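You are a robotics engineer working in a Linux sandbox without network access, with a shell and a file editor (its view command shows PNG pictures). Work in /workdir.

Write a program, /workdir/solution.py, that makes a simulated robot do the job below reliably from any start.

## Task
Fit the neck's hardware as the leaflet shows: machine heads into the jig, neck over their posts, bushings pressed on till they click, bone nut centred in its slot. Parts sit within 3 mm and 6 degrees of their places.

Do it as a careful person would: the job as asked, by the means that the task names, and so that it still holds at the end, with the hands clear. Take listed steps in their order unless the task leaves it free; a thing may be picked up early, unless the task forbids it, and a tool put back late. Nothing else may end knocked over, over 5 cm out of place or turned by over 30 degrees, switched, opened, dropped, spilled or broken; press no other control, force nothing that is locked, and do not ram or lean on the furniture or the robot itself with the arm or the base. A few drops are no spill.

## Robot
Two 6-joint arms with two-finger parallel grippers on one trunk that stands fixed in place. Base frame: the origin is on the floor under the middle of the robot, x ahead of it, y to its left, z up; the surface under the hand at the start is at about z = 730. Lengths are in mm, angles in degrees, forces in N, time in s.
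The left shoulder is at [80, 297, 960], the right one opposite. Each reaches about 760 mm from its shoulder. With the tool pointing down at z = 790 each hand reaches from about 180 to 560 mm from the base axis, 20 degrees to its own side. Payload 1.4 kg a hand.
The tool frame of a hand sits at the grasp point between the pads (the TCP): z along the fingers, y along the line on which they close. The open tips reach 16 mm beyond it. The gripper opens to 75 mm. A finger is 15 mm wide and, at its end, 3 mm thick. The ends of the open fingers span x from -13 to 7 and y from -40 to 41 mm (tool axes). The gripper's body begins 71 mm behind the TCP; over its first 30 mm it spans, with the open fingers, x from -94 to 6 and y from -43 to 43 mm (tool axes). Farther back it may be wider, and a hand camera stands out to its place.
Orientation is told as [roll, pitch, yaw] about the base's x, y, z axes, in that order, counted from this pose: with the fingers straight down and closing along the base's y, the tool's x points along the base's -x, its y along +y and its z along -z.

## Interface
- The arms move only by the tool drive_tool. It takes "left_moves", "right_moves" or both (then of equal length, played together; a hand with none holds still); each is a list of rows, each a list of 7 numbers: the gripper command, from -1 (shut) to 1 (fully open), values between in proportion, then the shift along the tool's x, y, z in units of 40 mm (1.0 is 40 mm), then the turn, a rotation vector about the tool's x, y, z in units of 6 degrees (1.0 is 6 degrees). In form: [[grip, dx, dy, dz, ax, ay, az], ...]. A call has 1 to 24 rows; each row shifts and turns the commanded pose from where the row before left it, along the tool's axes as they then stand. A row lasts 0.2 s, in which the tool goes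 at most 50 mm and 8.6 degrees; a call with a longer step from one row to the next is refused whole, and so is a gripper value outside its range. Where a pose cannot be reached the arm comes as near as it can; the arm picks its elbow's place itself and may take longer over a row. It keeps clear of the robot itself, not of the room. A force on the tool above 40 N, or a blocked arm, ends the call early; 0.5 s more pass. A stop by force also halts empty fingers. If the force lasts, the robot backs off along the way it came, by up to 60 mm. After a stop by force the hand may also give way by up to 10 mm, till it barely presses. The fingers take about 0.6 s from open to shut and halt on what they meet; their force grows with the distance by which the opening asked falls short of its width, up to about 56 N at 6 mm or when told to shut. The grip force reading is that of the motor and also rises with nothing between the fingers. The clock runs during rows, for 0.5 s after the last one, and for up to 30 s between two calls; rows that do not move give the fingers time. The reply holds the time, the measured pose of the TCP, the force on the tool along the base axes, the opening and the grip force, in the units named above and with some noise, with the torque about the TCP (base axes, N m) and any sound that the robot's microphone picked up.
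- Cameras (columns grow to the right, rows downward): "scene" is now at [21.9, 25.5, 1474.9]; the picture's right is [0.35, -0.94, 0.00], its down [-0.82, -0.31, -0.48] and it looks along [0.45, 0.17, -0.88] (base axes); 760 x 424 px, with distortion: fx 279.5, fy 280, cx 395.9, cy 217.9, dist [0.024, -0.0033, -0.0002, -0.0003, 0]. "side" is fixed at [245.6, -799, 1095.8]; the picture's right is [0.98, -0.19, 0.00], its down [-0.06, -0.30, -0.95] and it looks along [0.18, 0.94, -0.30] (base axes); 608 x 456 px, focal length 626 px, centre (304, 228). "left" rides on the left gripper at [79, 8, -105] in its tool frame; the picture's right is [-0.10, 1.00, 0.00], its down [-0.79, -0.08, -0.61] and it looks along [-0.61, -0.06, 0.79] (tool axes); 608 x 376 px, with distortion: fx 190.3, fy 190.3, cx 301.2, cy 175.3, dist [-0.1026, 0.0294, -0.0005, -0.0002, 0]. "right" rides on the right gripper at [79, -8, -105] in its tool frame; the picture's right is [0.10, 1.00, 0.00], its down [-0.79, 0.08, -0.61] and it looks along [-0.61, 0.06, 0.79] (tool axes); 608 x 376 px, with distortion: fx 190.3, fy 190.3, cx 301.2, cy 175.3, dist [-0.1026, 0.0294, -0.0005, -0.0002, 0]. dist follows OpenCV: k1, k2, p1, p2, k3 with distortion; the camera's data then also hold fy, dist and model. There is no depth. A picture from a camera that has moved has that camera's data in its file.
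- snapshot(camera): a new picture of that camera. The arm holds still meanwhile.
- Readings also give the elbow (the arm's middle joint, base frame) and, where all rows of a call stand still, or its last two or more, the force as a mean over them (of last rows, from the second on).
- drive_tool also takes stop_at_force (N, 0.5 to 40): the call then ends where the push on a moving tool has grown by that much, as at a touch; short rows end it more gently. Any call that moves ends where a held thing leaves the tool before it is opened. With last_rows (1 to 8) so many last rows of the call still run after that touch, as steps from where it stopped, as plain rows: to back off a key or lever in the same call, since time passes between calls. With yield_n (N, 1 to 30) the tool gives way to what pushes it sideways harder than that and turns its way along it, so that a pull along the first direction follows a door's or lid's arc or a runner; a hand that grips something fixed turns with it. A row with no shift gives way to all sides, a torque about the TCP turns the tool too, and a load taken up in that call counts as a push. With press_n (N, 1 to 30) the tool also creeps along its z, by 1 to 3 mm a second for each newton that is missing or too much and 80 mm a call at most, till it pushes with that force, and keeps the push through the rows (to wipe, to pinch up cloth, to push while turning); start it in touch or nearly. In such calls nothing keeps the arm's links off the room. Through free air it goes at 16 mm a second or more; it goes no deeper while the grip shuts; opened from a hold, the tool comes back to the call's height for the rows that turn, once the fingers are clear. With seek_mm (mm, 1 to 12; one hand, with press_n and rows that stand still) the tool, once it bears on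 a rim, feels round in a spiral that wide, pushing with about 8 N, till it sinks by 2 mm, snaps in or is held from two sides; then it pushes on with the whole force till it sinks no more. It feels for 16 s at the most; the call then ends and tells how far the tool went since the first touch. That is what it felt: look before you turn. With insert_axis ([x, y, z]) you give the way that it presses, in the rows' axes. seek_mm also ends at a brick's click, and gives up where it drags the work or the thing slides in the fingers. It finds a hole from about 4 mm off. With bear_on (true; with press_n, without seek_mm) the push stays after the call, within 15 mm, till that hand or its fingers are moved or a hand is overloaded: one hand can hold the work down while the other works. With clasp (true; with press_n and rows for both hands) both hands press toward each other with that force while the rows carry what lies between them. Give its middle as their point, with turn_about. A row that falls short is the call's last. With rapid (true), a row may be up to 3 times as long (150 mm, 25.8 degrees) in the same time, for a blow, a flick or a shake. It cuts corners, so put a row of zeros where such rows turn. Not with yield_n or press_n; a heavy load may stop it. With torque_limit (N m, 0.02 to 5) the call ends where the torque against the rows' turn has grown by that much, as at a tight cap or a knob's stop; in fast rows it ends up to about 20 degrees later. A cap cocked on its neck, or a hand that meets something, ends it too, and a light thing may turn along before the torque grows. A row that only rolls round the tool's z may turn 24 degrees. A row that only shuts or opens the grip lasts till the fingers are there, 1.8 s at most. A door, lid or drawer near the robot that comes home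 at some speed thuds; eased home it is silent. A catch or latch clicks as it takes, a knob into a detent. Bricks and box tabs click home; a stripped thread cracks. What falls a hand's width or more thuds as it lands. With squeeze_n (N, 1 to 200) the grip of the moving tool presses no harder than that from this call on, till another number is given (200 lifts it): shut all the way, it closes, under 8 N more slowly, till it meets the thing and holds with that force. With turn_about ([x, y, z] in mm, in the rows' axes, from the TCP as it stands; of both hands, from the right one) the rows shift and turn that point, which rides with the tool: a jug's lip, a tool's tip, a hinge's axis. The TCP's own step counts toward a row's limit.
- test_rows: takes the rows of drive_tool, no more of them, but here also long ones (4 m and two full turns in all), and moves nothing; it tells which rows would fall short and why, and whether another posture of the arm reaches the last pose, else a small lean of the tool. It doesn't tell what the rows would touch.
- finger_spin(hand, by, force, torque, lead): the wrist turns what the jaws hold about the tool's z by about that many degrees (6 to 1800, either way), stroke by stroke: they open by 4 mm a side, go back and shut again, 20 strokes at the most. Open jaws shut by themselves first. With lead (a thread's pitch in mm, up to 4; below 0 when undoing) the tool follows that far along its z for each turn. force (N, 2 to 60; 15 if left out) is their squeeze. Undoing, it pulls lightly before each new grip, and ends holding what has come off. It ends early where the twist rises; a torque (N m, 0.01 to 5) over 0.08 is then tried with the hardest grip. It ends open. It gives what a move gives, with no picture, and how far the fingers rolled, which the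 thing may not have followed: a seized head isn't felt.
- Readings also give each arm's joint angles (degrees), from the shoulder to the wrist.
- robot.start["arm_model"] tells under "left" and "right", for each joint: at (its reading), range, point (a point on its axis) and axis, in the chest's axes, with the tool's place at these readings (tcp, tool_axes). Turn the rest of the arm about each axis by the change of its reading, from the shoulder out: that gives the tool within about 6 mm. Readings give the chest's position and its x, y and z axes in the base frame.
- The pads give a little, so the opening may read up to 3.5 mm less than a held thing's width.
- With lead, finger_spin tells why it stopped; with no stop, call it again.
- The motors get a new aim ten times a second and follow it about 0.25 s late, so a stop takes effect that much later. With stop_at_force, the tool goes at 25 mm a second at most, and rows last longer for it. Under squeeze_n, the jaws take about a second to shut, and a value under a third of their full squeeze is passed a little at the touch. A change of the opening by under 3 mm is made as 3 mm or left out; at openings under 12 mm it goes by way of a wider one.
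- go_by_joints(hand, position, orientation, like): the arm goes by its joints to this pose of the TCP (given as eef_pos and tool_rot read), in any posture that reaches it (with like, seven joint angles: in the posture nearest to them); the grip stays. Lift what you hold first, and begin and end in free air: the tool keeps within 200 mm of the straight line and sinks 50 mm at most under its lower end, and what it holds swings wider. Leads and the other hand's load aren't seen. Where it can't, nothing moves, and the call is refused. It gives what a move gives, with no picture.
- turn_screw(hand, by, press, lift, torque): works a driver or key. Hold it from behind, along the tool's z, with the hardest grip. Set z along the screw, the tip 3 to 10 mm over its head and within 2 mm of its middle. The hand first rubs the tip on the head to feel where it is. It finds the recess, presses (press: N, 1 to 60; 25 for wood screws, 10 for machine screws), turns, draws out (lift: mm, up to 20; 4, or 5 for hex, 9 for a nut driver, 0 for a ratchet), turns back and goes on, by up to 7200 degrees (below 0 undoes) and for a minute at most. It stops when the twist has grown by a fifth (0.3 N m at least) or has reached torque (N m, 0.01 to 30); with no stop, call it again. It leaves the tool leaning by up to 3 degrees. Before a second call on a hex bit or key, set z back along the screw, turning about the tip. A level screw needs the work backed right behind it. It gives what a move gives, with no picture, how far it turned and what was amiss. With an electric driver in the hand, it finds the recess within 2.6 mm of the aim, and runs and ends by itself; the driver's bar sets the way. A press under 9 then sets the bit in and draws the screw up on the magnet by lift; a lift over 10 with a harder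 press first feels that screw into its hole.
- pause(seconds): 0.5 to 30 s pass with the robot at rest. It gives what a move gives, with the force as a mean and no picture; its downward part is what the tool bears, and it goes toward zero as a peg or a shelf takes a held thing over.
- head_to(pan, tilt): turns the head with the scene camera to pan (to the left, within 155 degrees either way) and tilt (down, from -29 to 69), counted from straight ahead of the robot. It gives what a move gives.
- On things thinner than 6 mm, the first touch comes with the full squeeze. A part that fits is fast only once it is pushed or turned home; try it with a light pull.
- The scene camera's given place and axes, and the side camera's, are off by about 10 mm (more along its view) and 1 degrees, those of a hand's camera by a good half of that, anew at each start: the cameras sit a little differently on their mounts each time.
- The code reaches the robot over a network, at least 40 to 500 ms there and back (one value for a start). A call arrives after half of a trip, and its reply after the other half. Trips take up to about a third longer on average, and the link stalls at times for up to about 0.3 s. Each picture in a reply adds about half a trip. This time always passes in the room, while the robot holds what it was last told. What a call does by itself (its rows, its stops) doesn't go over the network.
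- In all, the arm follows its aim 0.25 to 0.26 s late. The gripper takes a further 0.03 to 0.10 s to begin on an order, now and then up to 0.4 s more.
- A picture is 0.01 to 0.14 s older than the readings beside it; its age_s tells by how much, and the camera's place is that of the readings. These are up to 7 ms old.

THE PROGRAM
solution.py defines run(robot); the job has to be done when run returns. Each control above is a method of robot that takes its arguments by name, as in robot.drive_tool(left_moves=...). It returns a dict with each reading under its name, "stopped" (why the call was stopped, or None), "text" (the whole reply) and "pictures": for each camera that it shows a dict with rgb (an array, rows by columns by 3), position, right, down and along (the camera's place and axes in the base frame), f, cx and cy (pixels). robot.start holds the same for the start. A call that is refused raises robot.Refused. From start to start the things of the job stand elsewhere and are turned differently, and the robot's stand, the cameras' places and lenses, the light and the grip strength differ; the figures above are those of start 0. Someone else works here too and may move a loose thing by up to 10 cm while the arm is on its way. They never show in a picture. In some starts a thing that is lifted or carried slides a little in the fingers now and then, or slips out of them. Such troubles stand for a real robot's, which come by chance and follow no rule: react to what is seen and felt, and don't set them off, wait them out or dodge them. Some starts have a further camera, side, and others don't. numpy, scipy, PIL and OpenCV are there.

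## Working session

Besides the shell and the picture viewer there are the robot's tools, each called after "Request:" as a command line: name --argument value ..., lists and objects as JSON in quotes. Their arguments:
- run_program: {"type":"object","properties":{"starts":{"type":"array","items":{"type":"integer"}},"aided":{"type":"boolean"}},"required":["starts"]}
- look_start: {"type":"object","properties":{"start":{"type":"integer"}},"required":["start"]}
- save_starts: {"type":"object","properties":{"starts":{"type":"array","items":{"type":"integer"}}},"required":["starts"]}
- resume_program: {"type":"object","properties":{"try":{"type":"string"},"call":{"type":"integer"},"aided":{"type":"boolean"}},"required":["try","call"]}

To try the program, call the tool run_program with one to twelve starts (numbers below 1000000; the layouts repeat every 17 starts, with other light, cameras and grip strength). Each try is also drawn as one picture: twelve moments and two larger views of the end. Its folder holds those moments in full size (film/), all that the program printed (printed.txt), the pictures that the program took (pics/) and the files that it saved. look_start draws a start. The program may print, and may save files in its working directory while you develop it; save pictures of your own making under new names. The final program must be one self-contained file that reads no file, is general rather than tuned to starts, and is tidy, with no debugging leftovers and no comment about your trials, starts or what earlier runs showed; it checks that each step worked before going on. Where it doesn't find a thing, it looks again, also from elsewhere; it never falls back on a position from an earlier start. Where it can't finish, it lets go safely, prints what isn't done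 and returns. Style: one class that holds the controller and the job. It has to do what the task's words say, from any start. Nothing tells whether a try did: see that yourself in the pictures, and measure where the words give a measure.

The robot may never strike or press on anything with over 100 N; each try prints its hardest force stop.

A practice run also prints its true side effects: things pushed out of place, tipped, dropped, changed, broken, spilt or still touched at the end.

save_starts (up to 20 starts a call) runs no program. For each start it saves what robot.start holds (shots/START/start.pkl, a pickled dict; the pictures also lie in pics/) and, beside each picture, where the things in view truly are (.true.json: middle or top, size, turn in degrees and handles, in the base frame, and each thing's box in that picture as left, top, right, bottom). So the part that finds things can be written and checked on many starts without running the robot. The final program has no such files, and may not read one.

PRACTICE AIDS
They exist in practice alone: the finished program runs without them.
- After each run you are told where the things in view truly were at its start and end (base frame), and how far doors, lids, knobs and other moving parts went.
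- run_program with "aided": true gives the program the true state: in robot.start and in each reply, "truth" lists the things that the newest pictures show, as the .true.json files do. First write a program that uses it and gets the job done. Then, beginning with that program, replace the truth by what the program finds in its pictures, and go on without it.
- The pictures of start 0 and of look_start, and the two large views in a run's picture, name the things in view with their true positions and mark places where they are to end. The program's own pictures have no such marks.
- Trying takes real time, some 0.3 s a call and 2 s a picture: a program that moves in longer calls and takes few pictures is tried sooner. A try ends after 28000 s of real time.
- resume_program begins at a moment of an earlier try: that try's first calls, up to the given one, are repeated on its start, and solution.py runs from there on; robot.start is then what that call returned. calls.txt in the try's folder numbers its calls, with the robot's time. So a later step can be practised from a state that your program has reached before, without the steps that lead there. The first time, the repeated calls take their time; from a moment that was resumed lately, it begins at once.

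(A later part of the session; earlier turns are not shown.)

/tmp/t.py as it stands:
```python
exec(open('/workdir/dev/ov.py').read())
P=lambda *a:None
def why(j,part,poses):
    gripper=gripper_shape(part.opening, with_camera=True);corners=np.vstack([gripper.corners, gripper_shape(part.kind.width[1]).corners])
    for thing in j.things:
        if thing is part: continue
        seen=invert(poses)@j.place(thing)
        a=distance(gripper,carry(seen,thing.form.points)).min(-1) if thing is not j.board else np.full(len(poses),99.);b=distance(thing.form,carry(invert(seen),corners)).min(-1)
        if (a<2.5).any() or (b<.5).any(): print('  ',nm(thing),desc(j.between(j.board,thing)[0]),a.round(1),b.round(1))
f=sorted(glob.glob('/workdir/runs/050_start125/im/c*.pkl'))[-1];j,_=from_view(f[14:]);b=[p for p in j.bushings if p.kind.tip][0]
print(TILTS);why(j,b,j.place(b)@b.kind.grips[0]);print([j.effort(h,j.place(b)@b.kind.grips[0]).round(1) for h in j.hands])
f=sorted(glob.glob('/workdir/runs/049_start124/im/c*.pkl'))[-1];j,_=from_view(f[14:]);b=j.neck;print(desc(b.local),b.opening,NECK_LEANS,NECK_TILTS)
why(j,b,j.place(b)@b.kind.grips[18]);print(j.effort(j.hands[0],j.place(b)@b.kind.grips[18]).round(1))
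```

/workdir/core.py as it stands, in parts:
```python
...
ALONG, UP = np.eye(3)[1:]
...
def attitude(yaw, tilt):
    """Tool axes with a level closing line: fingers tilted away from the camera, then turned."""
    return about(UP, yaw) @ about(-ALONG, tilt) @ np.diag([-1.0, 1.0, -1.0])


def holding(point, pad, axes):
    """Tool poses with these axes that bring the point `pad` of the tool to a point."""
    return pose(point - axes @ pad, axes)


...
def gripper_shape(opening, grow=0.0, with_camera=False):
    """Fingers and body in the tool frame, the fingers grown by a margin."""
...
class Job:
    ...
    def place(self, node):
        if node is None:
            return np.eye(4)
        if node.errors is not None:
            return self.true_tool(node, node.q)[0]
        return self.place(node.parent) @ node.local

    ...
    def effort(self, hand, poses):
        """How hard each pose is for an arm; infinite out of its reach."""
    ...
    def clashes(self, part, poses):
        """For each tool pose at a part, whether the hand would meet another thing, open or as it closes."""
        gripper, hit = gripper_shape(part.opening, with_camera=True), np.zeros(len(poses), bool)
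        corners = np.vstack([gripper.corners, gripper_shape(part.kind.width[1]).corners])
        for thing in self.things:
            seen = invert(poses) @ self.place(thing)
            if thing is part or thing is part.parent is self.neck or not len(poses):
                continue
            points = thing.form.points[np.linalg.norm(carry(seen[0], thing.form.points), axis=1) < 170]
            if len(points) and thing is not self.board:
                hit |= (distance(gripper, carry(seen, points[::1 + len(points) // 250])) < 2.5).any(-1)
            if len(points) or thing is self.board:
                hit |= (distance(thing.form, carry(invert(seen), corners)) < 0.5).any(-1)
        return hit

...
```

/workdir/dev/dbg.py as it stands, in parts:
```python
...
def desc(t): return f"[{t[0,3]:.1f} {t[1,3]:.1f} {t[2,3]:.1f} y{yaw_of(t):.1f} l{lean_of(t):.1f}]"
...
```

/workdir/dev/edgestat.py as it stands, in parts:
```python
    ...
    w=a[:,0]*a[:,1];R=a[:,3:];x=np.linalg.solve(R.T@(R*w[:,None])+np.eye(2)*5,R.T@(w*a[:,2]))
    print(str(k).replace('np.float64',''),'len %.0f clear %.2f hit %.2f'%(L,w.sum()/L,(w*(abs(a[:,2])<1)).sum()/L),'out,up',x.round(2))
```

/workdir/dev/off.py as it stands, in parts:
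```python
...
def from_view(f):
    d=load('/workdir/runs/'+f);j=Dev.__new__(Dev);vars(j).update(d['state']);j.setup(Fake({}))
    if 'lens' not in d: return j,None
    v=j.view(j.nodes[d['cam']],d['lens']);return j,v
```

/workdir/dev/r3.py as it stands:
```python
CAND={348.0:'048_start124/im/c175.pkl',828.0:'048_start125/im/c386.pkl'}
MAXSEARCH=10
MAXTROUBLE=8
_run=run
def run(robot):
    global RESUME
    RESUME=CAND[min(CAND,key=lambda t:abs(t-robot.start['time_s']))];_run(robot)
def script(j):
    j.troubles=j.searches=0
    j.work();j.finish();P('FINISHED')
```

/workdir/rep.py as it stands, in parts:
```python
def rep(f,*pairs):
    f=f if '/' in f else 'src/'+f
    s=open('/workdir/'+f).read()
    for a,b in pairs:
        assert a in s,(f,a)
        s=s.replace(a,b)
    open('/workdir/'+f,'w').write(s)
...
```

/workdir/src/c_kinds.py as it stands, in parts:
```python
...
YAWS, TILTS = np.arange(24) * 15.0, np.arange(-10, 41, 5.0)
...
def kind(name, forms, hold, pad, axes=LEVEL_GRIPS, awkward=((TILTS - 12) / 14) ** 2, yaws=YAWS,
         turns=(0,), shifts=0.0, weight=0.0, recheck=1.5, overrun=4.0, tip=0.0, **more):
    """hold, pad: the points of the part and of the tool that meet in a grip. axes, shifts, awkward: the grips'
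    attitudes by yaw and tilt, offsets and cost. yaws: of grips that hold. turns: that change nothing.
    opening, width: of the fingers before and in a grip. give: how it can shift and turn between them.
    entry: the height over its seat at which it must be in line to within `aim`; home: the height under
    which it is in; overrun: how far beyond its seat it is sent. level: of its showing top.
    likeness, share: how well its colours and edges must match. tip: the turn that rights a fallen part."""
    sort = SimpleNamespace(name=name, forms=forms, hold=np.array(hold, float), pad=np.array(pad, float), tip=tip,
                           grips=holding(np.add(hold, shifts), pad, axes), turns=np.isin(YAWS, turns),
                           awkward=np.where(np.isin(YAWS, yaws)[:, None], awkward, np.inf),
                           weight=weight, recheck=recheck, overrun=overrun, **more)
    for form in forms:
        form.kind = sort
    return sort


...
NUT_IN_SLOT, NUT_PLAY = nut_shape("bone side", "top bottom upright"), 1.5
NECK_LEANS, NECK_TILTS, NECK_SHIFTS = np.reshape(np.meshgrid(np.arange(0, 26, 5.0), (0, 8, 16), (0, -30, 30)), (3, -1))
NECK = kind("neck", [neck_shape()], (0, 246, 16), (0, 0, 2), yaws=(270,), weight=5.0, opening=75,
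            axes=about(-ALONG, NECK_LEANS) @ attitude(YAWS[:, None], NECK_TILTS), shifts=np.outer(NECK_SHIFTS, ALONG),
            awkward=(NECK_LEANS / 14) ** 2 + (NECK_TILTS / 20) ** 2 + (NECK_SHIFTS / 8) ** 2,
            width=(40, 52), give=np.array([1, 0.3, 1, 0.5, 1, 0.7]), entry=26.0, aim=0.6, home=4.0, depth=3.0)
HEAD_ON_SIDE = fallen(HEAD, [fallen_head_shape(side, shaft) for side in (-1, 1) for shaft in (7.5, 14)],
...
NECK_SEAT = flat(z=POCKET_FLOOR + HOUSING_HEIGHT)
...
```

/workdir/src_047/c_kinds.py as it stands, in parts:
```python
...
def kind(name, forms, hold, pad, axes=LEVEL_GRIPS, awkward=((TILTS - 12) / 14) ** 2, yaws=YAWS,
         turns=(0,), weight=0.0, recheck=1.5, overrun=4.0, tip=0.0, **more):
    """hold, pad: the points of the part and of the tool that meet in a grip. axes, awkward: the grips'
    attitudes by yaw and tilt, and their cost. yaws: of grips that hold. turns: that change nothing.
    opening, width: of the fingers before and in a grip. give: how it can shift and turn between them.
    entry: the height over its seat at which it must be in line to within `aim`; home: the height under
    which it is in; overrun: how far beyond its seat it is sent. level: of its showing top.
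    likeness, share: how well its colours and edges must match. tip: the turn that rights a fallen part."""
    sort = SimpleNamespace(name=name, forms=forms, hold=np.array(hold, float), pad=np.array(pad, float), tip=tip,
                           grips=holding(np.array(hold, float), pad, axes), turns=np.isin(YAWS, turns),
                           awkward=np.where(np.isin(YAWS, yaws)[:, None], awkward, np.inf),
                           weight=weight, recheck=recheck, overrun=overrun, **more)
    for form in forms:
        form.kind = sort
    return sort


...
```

View /workdir/runs/052_start124/film.png

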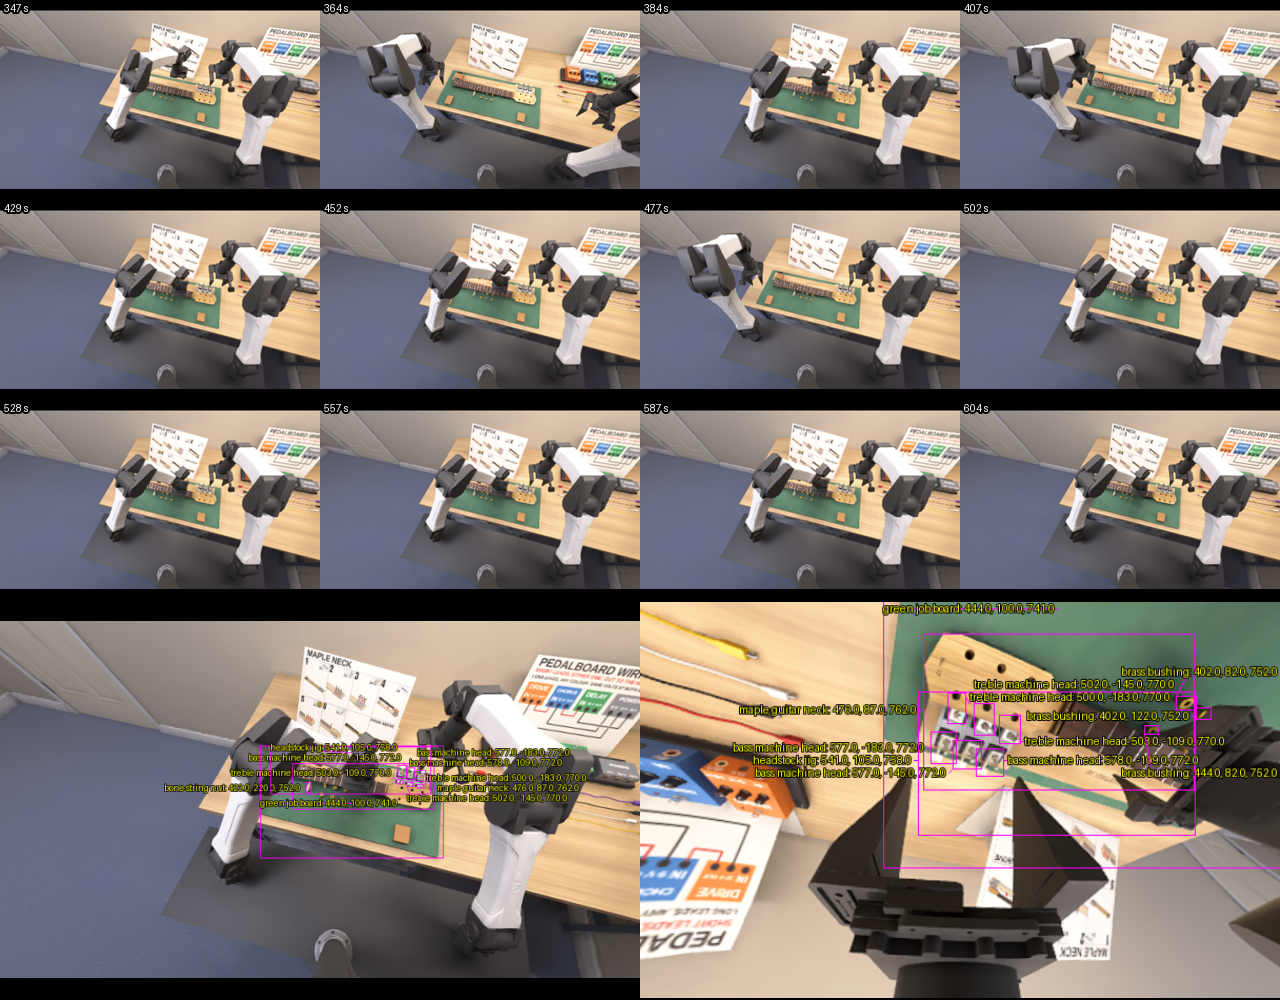

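```bash
cd /workdir; sed -n 1,60p runs/052_start124/log.txt | cut -c1-220; cat dev/dbg.py | head -150
```

```text
   release neck7 on boar5 [83.3 -247.0 107.0 y-0.1 l3.7] w 0.0
    fingers 75 -> 75.1
    moved 6 short [ 0.   -0.18  0.33 -0.24 -0.01  0.  ] [-0.3  0.1  0. ] F [1.0, -0.8, 0.0]
    moved 16 short [ 0.04 -0.08  0.03 -0.22 -0.44  0.24] [ 1.4 -1.2  0.1] F [0.1, 0.3, -0.6]
    moved 14 short [-0.13 -0.14  0.08 -0.34 -0.25  0.2 ] [ 1.1 -0.2  0.1] F [-1.6, 1.0, -0.5]
VIEW 51 scene t=363.7 call=181 cpu=0 [0.0 0.0 0.0 y-180 t-0]
    match boar5 [1.] [378.] surp 1.5 [ 11.69  -1.07 -19.61  -0.    -0.02   0.11]
    match neck7 [0.22] [305.] surp 1.5 [2.78 1.1  5.99 0.83 1.6  0.4 ]
    match neck7 [0.26] [305.] surp 3.0 [ 1.88 -1.66  1.87  2.91 -0.97 -0.99]
    match neck7 [0.52] [282.] surp 1.5 [-2.21 -0.85  4.9  -1.87 -0.24 -0.95]
    match neck7 [0.28] [304.] surp 1.4 [ 0.64  0.01  2.9   0.76 -1.55 -0.54]
    match neck7 [0.21] [296.] surp 2.6 [ 9.5  10.39  4.94 -1.52  2.58  1.18]
    match neck7 [0.34] [273.] surp 2.7 [ 2.95  9.81  3.74 -0.12  6.31  0.38]
    match neck7 [0.3] [384.] surp 2.0 [-1.08 -2.78  0.66 -0.82 -4.8   0.51]
    match neck7 [0.85] [385.] surp 2.9 [ 3.84  0.47  7.94 -1.74 -8.02  0.15]
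    match neck7 [0.33] [304.] surp 1.7 [ 1.18  1.07 -5.27 -0.14  1.88 -0.83]
    match neck7 [0.06] [277.] surp 2.6 [  5.87   2.49 -18.42   0.63   0.74  -0.13]
    match neck7 [0.85] [385.] surp 2.9 [ 3.84  0.47  7.94 -1.74 -8.02  0.15]
    match neck7 jig6 [0.86 0.94] [385. 379.] surp 3.0 [ 3.83  0.43  7.84 -1.79 -7.92  0.12]
    match boar5 jig6 neck7 [1.   0.95 0.9 ] [373. 378. 385.] surp 1.3 [ 0.02 -0.03 -0.02  0.    0.01  0.01]
    moved 14 short [ 0.03 -0.3  -0.07 -0.08 -0.01  0.02] [0.8 0.5 2.6] F [1.2, 0.5, 0.5]
VIEW 52 right t=373.9 call=184 cpu=6 [496.5 -169.7 903.4 y15 t10]
    match boar5 jig6 neck7 [0.99 0.91 0.8 ] [379. 813. 843.] surp 5.5 [ 0.38  0.04 -0.14 -0.04 -0.03  0.05]
MARK carry call=184 t=373.9
TROUBLE no way to carry a neck call 184 view 52
MARK trouble call=184 t=373.9
    moved 2 short [ 0.06 -0.   -0.35  0.06  0.03 -0.05] [1.1 0.7 1.5] F [-0.1, -0.4, -0.6]
VIEW 53 right t=377.3 call=187 cpu=7 [495.8 -169.5 904.4 y15 t10]
    match boar5 jig6 neck7 [0.99 0.9  0.8 ] [382. 806. 849.] surp 1.4 [ 0.02 -0.    0.05 -0.01 -0.02 -0.01]
MARK carry call=187 t=377.3
PLAN neck7 [474.5 -142.4 750.8 y0.3 l17.2] left from [468.7 74.3 765.6 y-95 t16] to jig6 [536.4 83.7 781.9 y-89 t16] cpu 0.5
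    moved 19 short [-0.14 -0.12 -0.07  0.05 -0.18 -0.01] [0.7 0.3 1.1] F [-0.2, 0.4, 0.6]
VIEW 54 left t=385.9 call=191 cpu=8 [468.0 74.0 819.5 y-95 t16]
    match boar5 jig6 neck7 [0.99 0.98 0.7 ] [414. 402. 354.] surp 2.4 [-2.07 -0.49 -1.06  0.13  0.31 -0.22]
      neck [-63.9 -9.0 13.0 y-0.3 l18.4] err [-0.6  0.1 -0.7] true mapl [475.0, 88.0, 762.0] y-91.0 l21
VIEW 55 right t=385.9 call=192 cpu=8 [496.1 -169.5 904.6 y15 t10]
    match boar5 jig6 neck7 [1.   0.88 0.89] [336. 622. 687.] surp 1.4 [-0.28 -0.02  0.28  0.03 -0.01  0.02]
      neck [-63.8 -9.0 13.1 y-0.3 l18.7] err [-0.5  0.1 -0.7] true mapl [475.0, 88.0, 762.0] y-91.0 l21
    moved 5 short [-0.03  1.17  0.9  -4.09 -0.18 -0.14] [ 5.7 -3.9 -7.8] F [-3.2, 2.2, 8.4]
VIEW 56 left t=389.5 call=194 cpu=8 [468.9 73.9 791.5 y-95 t16]
    match boar5 jig6 neck7 [1.   0.96 0.86] [399. 240. 437.] surp 1.3 [ 0.19 -0.52 -0.61 -0.02  0.03 -0.01]
      neck [-63.7 -9.0 13.2 y-0.3 l19.1] err [-0.4  0.1 -0.6] true mapl [475.0, 88.0, 762.0] y-91.0 l21
VIEW 57 right t=389.5 call=195 cpu=9 [496.4 -169.4 904.5 y15 t10]
    match boar5 jig6 neck7 [0.99 0.89 0.9 ] [333. 618. 635.] surp 1.2 [-0.02 -0.01 -0.06  0.   -0.01 -0.  ]
      neck [-63.6 -9.0 13.2 y-0.3 l19.3] err [-0.4  0.1 -0.6] true mapl [475.0, 88.0, 762.0] y-91.0 l21
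TROUBLE the left wrist does not follow call 203 view 57
MARK trouble call=203 t=400.9
    moved 20 short [ 0.02 -0.47 -0.09  0.06  0.12 -0.03] [0.3 0.4 2.6] F [1.2, 0.8, -0.4]
    moved 2 short [ 0.06  0.01 -0.15  0.08 -0.03 -0.07] [0.1 0.6 0.6] F [1.3, -0.2, -0.6]
VIEW 58 right t=410.8 call=208 cpu=9 [496.9 -169.6 905.3 y15 t10]
    match boar5 jig6 neck7 [1.   0.93 0.78] [387. 804. 836.] surp 4.0 [ 0.22 -0.13 -0.32 -0.07  0.01 -0.06]
MARK carry call=208 t=410.8
PLAN neck7 [474.9 -142.7 751.1 y0.2 l19.4] left from [468.8 74.0 765.7 y-95 t16] to jig6 [536.4 83.4 781.8 y-89 t16] cpu 0.4
    moved 19 short [-0.1  -0.24 -0.4  -0.02  0.1  -0.07] [ 3.2 -0.7  4. ] F [0.3, -0.1, -0.7]
VIEW 59 left t=419.3 call=212 cpu=10 [465.6 74.7 816.7 y-95 t15]
    match boar5 jig6 neck7 [1.   0.98 0.8 ] [409. 327. 414.] surp 1.2 [-0.54 -0.46 -0.09 -0.    0.12 -0.1 ]
      neck [-63.6 -9.1 13.3 y-0.3 l19.6] err [-0.3  0.  -0.5] true mapl [475.0, 88.0, 762.0] y-91.0 l21
VIEW 60 right t=419.3 call=213 cpu=10 [496.7 -169.7 905.2 y15 t10]
    match boar5 jig6 neck7 [1.   0.91 0.88] [346. 620. 685.] surp 2.3 [ 0.   -0.08  0.01  0.   -0.   -0.  ]
      neck [-63.5 -9.1 13.3 y-0.3 l19.7] err [-0.2 -0.  -0.5] true mapl [475.0, 88.0, 762.0] y-91.0 l21
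import pickle,time,os,traceback
np.set_printoptions(suppress=True,linewidth=220,precision=2)
LOG=open('log.txt','w')
def P(*a): print(*a,file=LOG,flush=True)
def six(v): return np.r_[v[:3],v[3:]/DEG].round(2)
def desc(t): return f"[{t[0,3]:.1f} {t[1,3]:.1f} {t[2,3]:.1f} y{yaw_of(t):.1f} l{lean_of(t):.1f}]"
def tdesc(t): return f"[{t[0,3]:.1f} {t[1,3]:.1f} {t[2,3]:.1f} y{wrap(yaw_of(t)+180):.0f} t{np.arcsin(t[2,0]*-1)/DEG:.0f}]"
CONST={k:globals()[k] for k in('HEAD','BUSHING','NUT','NECK','TREBLE','BASS')}
CONST.update({'S%d'%i:s for i,(f,s) in enumerate(HEAD_SEATS)})
CONST.update(NS=NUT_IN_SLOT,BF=BUSHING.forms[0],NF=NUT.forms[0],KF=NECK.forms[0],JF=jig_shape(),OF=board_shape())
CONST.update(BA=BUSHING_ANYHOW,BAF=BUSHING_ANYHOW.forms[0],HS=HEAD_ON_SIDE,BS=BUSHING_ON_SIDE,BT=BUSHING_ON_TOP,BSF=BUSHING_ON_SIDE.forms[0],BTF=BUSHING_ON_TOP.forms[0],**{'HS%d'%i:f for i,f in enumerate(HEAD_ON_SIDE.forms)})
class Pk(pickle.Pickler):
    def persistent_id(s,o):
        if isinstance(o,(SimpleNamespace,np.ndarray)):
            for k,v in CONST.items():
                if v is o: return k
class Up(pickle.Unpickler):
    def persistent_load(s,k): return CONST[k]
def save(o,f): Pk(open(f,'wb')).dump(o)
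def load(f):
    d=Up(open(f,'rb')).load();d['state'].setdefault('taken_spots',[])
    for n in d['state']['nodes']:
        if not hasattr(n,'faint'): n.faint=False
        if hasattr(n,'kind') and not hasattr(n,'opening'): n.opening=n.kind.opening
    return d
def nm(n): return n.name[:4].replace('mach','treb' if n.form is TREBLE else 'bass')+str(n.number)+{id(HEAD_ON_SIDE):'/side',id(BUSHING_ON_SIDE):'/side',id(BUSHING_ON_TOP):'/top',id(BUSHING_ANYHOW):'/any'}.get(id(getattr(n,'kind',0)),'')
class Counted:
    def __init__(s,robot,job): s._r,s._j=robot,job;s.start=robot.start;s.Refused=robot.Refused
    def __getattr__(s,k):
        def f(**a):
            s._j.calls+=1;t=time.time();r=getattr(s._r,k)(**a);s._j.spent[k]=s._j.spent.get(k,0)+np.array([1,time.time()-t])
            if r.get('truth') and k=='snapshot': s._j.truth=r['truth']
            return r
        return f
class Dev(Job):
    def __init__(s,robot):
        s.n=0;s.truth=robot.start.get('truth');s.calls=0;s.spent={};s.setup(robot);super().__init__(s.robot);s.jig.form=CONST['JF'];s.board.form=CONST['OF']
    def new_node(s,*a,**k):
        n=super().new_node(*a,**k);n.number=len(s.nodes)-1;return n
    def setup(s,robot): s.t0=time.process_time();os.makedirs('im',exist_ok=True);s.cur=None;s.robot=Counted(robot,s)
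    def snap(s): return dict({k:v for k,v in vars(s).items() if k not in('robot','cur','t0','trouble')},reply=dict(s.reply,pictures=None,truth=None))
    def flush(s):
        if s.cur is not None: cv2.imwrite(f'im/{s.cur.n:03d}.jpg',s.cur.draw[...,::-1],[1,88])
    def view(s,camera,lens=None):
        s.flush();v=super().view(camera,lens);v.n=s.n;s.n+=1;v.draw=cv2.resize(v.lens['rgb'],None,fx=2,fy=2,interpolation=cv2.INTER_CUBIC);s.cur=v
        P(f'VIEW {v.n} {camera.name} t={s.reply["time_s"]} call={s.calls} cpu={time.process_time()-s.t0:.0f}',tdesc(s.place(camera.parent)))
        save(dict(lens=v.lens,cam=camera.number,state=s.snap()),f'im/{v.n:03d}.pkl')
        return v
    def match(s,view,nodes,*a,**k):
        r=super().match(view,nodes,*a,**k)
        if r.lesson is not None:
            s.last=r.pixels,r.hits
            P('    match',*[nm(n) for n in nodes],r.share.round(2),r.length.round(0),'surp %.1f'%r.surprise,six(r.lesson[2][:6]))
        else: P('    match',*[nm(n) for n in nodes],'unseen')
        s.lessons=getattr(view,'lessons',[])+[r];view.lessons=s.lessons
        return r
    def learn(s,*a):
        for r in getattr(s.cur,'lessons',[]):
            if r.lesson is not None and r.lesson[0] is a[0]:
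                for u,h in zip(r.pixels,r.hits): cv2.circle(s.cur.draw,(int((u[0]*2+.5)*8),int((u[1]*2+.5)*8)),7,(255,0,0) if h>.5 else (0,0,255),-1,cv2.LINE_AA,3)
        s.lessons=None;super().learn(*a)
    def snap(s): return dict({k:v for k,v in vars(s).items() if k not in('robot','cur','t0','trouble','lessons','last')},reply=dict(s.reply,pictures=None,truth=None))
    def take(s,reply):
        super().take(reply)
        x=[l for l in reply['text'].split('\n') if l and not l.startswith(('left_','right_','time_s','chest','head pan','left joints','right joints','stops so far'))]
        if x or reply['stopped']: P('   !!',reply['stopped'],x)
    def versus(s,p):
        if not s.truth: return ''
        key={'machine head':'machine','bushing':'bushing','nut':'nut','neck':'neck','jig':'jig'}[p.name]
        mid={'machine':[16,2 if p.form is TREBLE else -2,18.5],'bushing':[0,0,5],'nut':[0,0,5],'neck':[0,240.2,12.5],'jig':[0,249.2,19]}[key]
        c=carry(s.place(p),mid);b=[t for t in s.truth if 'board' in t['name']]
        if b: s.bc=b[0]['centre'][:2]
        if hasattr(s,'bc'): c=carry(flat(*s.bc,739)@invert(s.place(s.board)),c)
        T=sorted([t for t in s.truth if key in t['name']],key=lambda t:np.linalg.norm(t['centre']-c))
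        return f"err {(c-T[0]['centre']).round(1)} true {T[0]['name'][:4]} {T[0]['centre']} y{T[0]['yaw']} l{T[0]['tilt']}" if T else 'not shown'
    def track(s,view,*things,**k):
        r=super().track(view,*things,**k)
        if len(things)==1 and things[0] is not s.board: P('     ',nm(things[0]),r,desc(s.between(s.board,things[0])[0]),s.versus(things[0]))
        elif s.neck.parent in s.hands or s.watcher: P('      neck',desc(s.between(s.jig,s.neck)[0]),s.versus(s.neck))
        return r
    def choose(s,view,part,*a,**k):
        r=super().choose(view,part,*a,**k);P('   choose',nm(part),r,desc(part.local),s.versus(part) if r else '');return r
    def is_bare(s,*a):
        r=super().is_bare(*a);P('   bare',r);return r
    def find_brass(s,view,part,*a):
        r=super().find_brass(view,part,*a);P('   brass',nm(part),r,desc(part.local),s.versus(part) if r else '');return r
    def lies_on_its_side(s,view,part,point):
        r=super().lies_on_its_side(view,part,point);P('   outline',nm(part),r,desc(part.local),s.versus(part) if r else point.round());return r
    def follow(s,hand,path,*a,**k):
        super().follow(hand,path,*a,**k);P('    moved',len(path),'short',((path[-1]-hand.q)/DEG).round(2),gap(s.true_tool(hand,path[-1])[0],s.place(hand))[:3].round(1),'F',s.reply[hand.name+'_contact_force'])
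    def command(s,hand,path,rapid=False):
        q=hand.q;r=super().command(hand,path,rapid)
        if len(path)==3: print(*((path[0]-path[1])/DEG).round(2)[3:],*((hand.q-q)/DEG).round(2)[3:],*(q/DEG).round()[3:],hand.name,file=open('kicks.txt','a'))
        return r
    def trim(s,hand,goal,point,tol):
        c=s.calls;r=super().trim(hand,goal,point,tol);ch=s.steer(hand,goal,point)*[0,0,0,1,1,1]
        P(f'    trim {r:.1f} ->',(s.point_jacobian(hand,point)[:2]@ch).round(2),'yaw %.2f'%(ch[5]/DEG),s.calls-c,'kicks',(hand.kick[:,3:]/DEG).ravel().round(1));return r
    def plan(s,part,base,seat,*a,**k):
        t=time.process_time();r=super().plan(part,base,seat,*a,**k)
        P('PLAN',nm(part),desc(s.place(part)),r[0].name,'from',tdesc(s.place(part)@r[1]),'to',nm(r[2]),tdesc(s.place(r[2])@r[3]@r[1]),'cpu %.1f'%(time.process_time()-t));return r
    def mark(s,tag):
        P(f'MARK {tag} call={s.calls} t={s.reply["time_s"]}');save(dict(state=s.snap()),f'im/c{s.calls}.pkl')
    def carry_on(s,part,base,seat,*a,**k):
        s.mark('carry');r=super().carry_on(part,base,seat,*a,**k);P('CARRIED',nm(part),r);return r
    def logged(s,f):
        try: return f()
        except RuntimeError as e:
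            P('TROUBLE',e,'call',s.calls,'view',s.n-1);s.mark('trouble');s.troubles=getattr(s,'troubles',0)+1
            if s.troubles>=globals().get('MAXTROUBLE',99): raise KeyError('too much trouble: %s'%e)
            raise
    def persist(s,step): super().persist(lambda:s.logged(step))
    def find_lost(s): s.logged(super().find_lost)
    def empty_hands(s): s.logged(super().empty_hands)
    def draw_jig_near(s):
        s.mark('draw');r=super().draw_jig_near();P('DRAWN',r,desc(s.jig.local),s.versus(s.jig));return r
    def nut_is_centred(s,hand):
        a=s.nut.local[:3,3].round(1);r=super().nut_is_centred(hand);T=s.truth or [];true=np.nan
        b=[t['centre'][:2] for t in T if 'bushing' in t['name']]
        if len(b)==6:
            n,k=([t['centre'][:2] for t in T if key in t['name']][0] for key in('nut','neck'))
            m=np.mean(b,0);w=np.array(k)-m;w/=np.linalg.norm(w);true=(np.array(n)-m)@[w[1],-w[0]]
        P('GAUGE',r,a,s.nut.local[:3,3].round(1),'true %.1f'%true);return r
    def set_down(s,hand,part,*a): P('SETDOWN',nm(part),tdesc(s.place(hand)));super().set_down(hand,part,*a);P('   set down',tdesc(s.place(hand)))
    def stand_up(s,part): s.mark('stand');P('STANDUP',nm(part),desc(part.local),s.versus(part));super().stand_up(part)
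    def survey(s):
        super().survey()
        for p in s.things[1:]: P('FOUND',nm(p),desc(p.local),s.versus(p))
    def search(s,parts,near=None):
        s.searches=getattr(s,'searches',0)+1
        if s.searches>globals().get('MAXSEARCH',3): raise KeyError('too many searches')
        P('SEARCH',near);super().search(parts,near)
    def press(s,b):
        s.mark('press');r=super().press(b);P('PRESSED',nm(b),s.versus(b));return r
    def push(s,hand,point,force):
        a=s.place(hand);super().push(hand,point,force);P('   push',force,(hand.q/DEG).round(),tdesc(a),'moved',six(gap(s.place(hand)@pose(point),a@pose(point))),'click',s.click_heard)
    def release(s,hand,part,base):
        P('   release',nm(part),'on',nm(base),desc(s.between(base,part)[0]),'w',s.opening(hand));super().release(hand,part,base)
    def set_fingers(s,hand,o):
        super().set_fingers(hand,o);P('    fingers',o,'->',s.opening(hand))
    def attach(s,node,parent):
        super().attach(node,parent)
        if parent is not None and parent.errors is not None: P('   in hand',nm(node),carry(node.local,carry(node.kind.grips[0,0],node.kind.pad))-node.kind.pad)
def run(robot):
    if 'RESUME' in globals():
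        j=Dev.__new__(Dev);vars(j).update(load('/workdir/runs/'+RESUME)['state']);j.setup(robot);j.spent={}
    else: j=Dev(robot)
    try: script(j)
    except (KeyError,RuntimeError) as e: P('GAVE UP',traceback.format_exc()[-900:]);print('gave up',e)
    except Exception: P('CRASH',traceback.format_exc());print(traceback.format_exc()[-300:])
    j.flush();j.mark('end');P('cpu',time.process_time()-j.t0,j.spent)
```

```bash
cd /workdir; cat > /tmp/e.py <<'EOF'
from rep import *
rep('src/c_kinds.py',
('''         turns=(0,), shifts=0.0, weight=0.0, recheck=1.5, overrun=4.0, tip=0.0, **more):
    """hold, pad: the points of the part and of the tool that meet in a grip. axes, shifts, awkward: the grips'
    attitudes by yaw and tilt, offsets and cost. yaws: of grips that hold. turns: that change nothing.
''','''         turns=(0,), weight=0.0, recheck=1.5, overrun=4.0, tip=0.0, **more):
    """hold, pad: the points of the part and of the tool that meet in a grip. axes, awkward: the grips'
    attitudes by yaw and tilt, and their cost. yaws: of grips that hold. turns: that change nothing.
'''),
('grips=holding(np.add(hold, shifts), pad, axes), turns','grips=holding(np.array(hold, float), pad, axes), turns'),
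('''NECK_LEANS, NECK_TILTS, NECK_SHIFTS = np.reshape(np.meshgrid(np.arange(0, 26, 5.0), (0, 8, 16), (0, -30, 30)), (3, -1))
''','''NECK_LEANS, NECK_TILTS = (grid.ravel() for grid in np.meshgrid(np.arange(-20, 26, 5.0), (0, 8, 16)))
'''),
('''attitude(YAWS[:, None], NECK_TILTS), shifts=np.outer(NECK_SHIFTS, ALONG),
            awkward=(NECK_LEANS / 14) ** 2 + (NECK_TILTS / 20) ** 2 + (NECK_SHIFTS / 8) ** 2,
''','''attitude(YAWS[:, None], NECK_TILTS),
            awkward=(NECK_LEANS / 14) ** 2 + (NECK_TILTS / 20) ** 2,
'''))
rep('src/g_plan.py',
('''        gripper, hit = gripper_shape(part.opening, with_camera=True), np.zeros(len(poses), bool)
''','''        gripper = gripper_shape(part.opening, with_camera=True)
        hit = 50 * np.abs(poses[:, 2, 1]) > part.opening - part.kind.width[1]   # too slanted to come down round it
'''))
EOF
python /tmp/e.py; python mk.py dev/r3.py; awk 'length>120' core.py
cat > /tmp/t2.py <<'EOF'
exec(open('/tmp/t.py').read().split("f=sorted")[0])
j,_=from_view('052_start124/im/c207.pkl') if os.path.exists('runs/052_start124/im/c207.pkl') else from_view('052_start124/im/c208.pkl');b=j.neck
print(desc(b.local))
print(NECK_LEANS)
for op in (75,57):
    b.opening=op
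    poses=j.place(b)@NECK.grips[18]
    print(op, (~j.clashes(b,poses)).astype(int), j.effort(j.hands[0],poses).round(1), j.effort(j.hands[0],j.place(j.jig)@NECK_SEAT@NECK.grips[18]).round(1))
    why(j,b,poses[:10])
EOF
python /tmp/t2.py 2>&1 | sed 's/np.float64//g' | cut -c1-900
```

```text
[32.9 -252.3 13.2 y-0.2 l19.4]
[-20. -15. -10.  -5.   0.   5.  10.  15.  20.  25. -20. -15. -10.  -5.   0.   5.  10.  15.  20.  25. -20. -15. -10.  -5.   0.   5.  10.  15.  20.  25.]
75 [0 0 0 0 0 0 0 0 0 0 0 0 0 0 0 0 0 0 0 0 0 0 0 0 0 0 0 0 0 0] [0.9 0.8 0.7 0.7 0.7 0.7 0.8 0.8 0.9 1.1 0.9 0.8 0.7 0.7 0.7 0.7 0.7 0.7 0.8 0.9 1.  0.9 0.8 0.8 0.7 0.7 0.7 0.7 0.7 0.8] [inf inf inf inf inf 4.3 1.6 1.  0.9 0.9 inf inf inf inf 5.9 2.  1.  0.9 0.9 0.8 inf inf inf 9.8 3.  1.3 1.1 1.  0.9 0.9]
   boar5 [0.0 0.0 0.0 y0.0 l0.0] [99. 99. 99. 99. 99. 99. 99. 99. 99. 99.] [11.2  8.6  5.3  2.1 -0.9 -3.7 -4.1 -2.1 -3.3 -4.4]
   jig6 [96.5 -243.2 -0.1 y0.0 l0.0] [ 6.6  7.9  9.5 11.2 13.1 15.3 17.6 20.  22.6 25.2] [-0.8  1.9  4.1  6.6  9.1 11.7 14.3 16.9 19.5 22. ]
   bush16 [-42.3 -17.8 8.0 y0.0 l0.0] [23.3 22.8 21.8 19.9 16.9 13.5  9.7  5.5  1.  -3.8] [22.7 22.9 23.4 23.2 23.4 23.8 19.2 12.7 11.1 11. ]
   bush20 [-0.3 -17.6 8.0 y0.0 l0.0] [ 1.1  0.2 -0.4 -0.7 -0.7 -0.9 -0.8 -0.4  0.3  1.3] [ 0.4  0.9  1.6 -0.5 -0.6  1.9  2.3  3.2  4.4  5.9]
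57 [0 0 0 0 0 0 0 0 0 0 0 0 0 0 0 0 0 0 0 0 0 0 0 0 0 0 0 0 0 0] [0.9 0.8 0.7 0.7 0.7 0.7 0.8 0.8 0.9 1.1 0.9 0.8 0.7 0.7 0.7 0.7 0.7 0.7 0.8 0.9 1.  0.9 0.8 0.8 0.7 0.7 0.7 0.7 0.7 0.8] [inf inf inf inf inf 4.3 1.6 1.  0.9 0.9 inf inf inf inf 5.9 2.  1.  0.9 0.9 0.8 inf inf inf 9.8 3.  1.3 1.1 1.  0.9 0.9]
   boar5 [0.0 0.0 0.0 y0.0 l0.0] [99. 99. 99. 99. 99. 99. 99. 99. 99. 99.] [11.3  9.3  6.7  4.3  2.1  0.  -1.8 -3.5 -4.2 -4.4]
   jig6 [96.5 -243.2 -0.1 y0.0 l0.0] [-0.3  2.   4.5  6.8  9.  11.1 12.9 14.6 15.9 17.1] [-0.2  1.9  4.1  6.6  9.1 11.7 14.3 16.9 19.5 22. ]
   bush20 [-0.3 -17.6 8.0 y0.0 l0.0] [-1.7 -1.7 -2.1 -2.2 -2.6 -2.5 -3.  -2.4 -3.9 -3.7] [ 0.4  0.4  1.1 -0.5 -0.6  0.9  1.8  2.3  4.2  5.9]
```

```bash
cd /workdir; cat > /tmp/e.py <<'EOF'
from rep import *
rep('src/c_kinds.py',('np.arange(-20, 26, 5.0), (0, 8, 16)','np.arange(0, 26, 5.0), (0, 8, 16)'))
rep('src/g_plan.py',
('''        gripper = gripper_shape(part.opening, with_camera=True)
        hit = 50 * np.abs(poses[:, 2, 1]) > part.opening - part.kind.width[1]   # too slanted to come down round it
''','''        gripper, hit = gripper_shape(part.opening, with_camera=True), np.zeros(len(poses), bool)
'''))
EOF
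python /tmp/e.py; python mk.py dev/y2.py; awk 'length>120' core.py; cat dev/y2.py; diff -r src src_047 | grep -c '^[<>]'; rm -rf src_053; cp -r src src_053
```

```text
MAXSEARCH=6
MAXTROUBLE=6
def script(j):
    j.work();j.finish();P('FINISHED')
94
```

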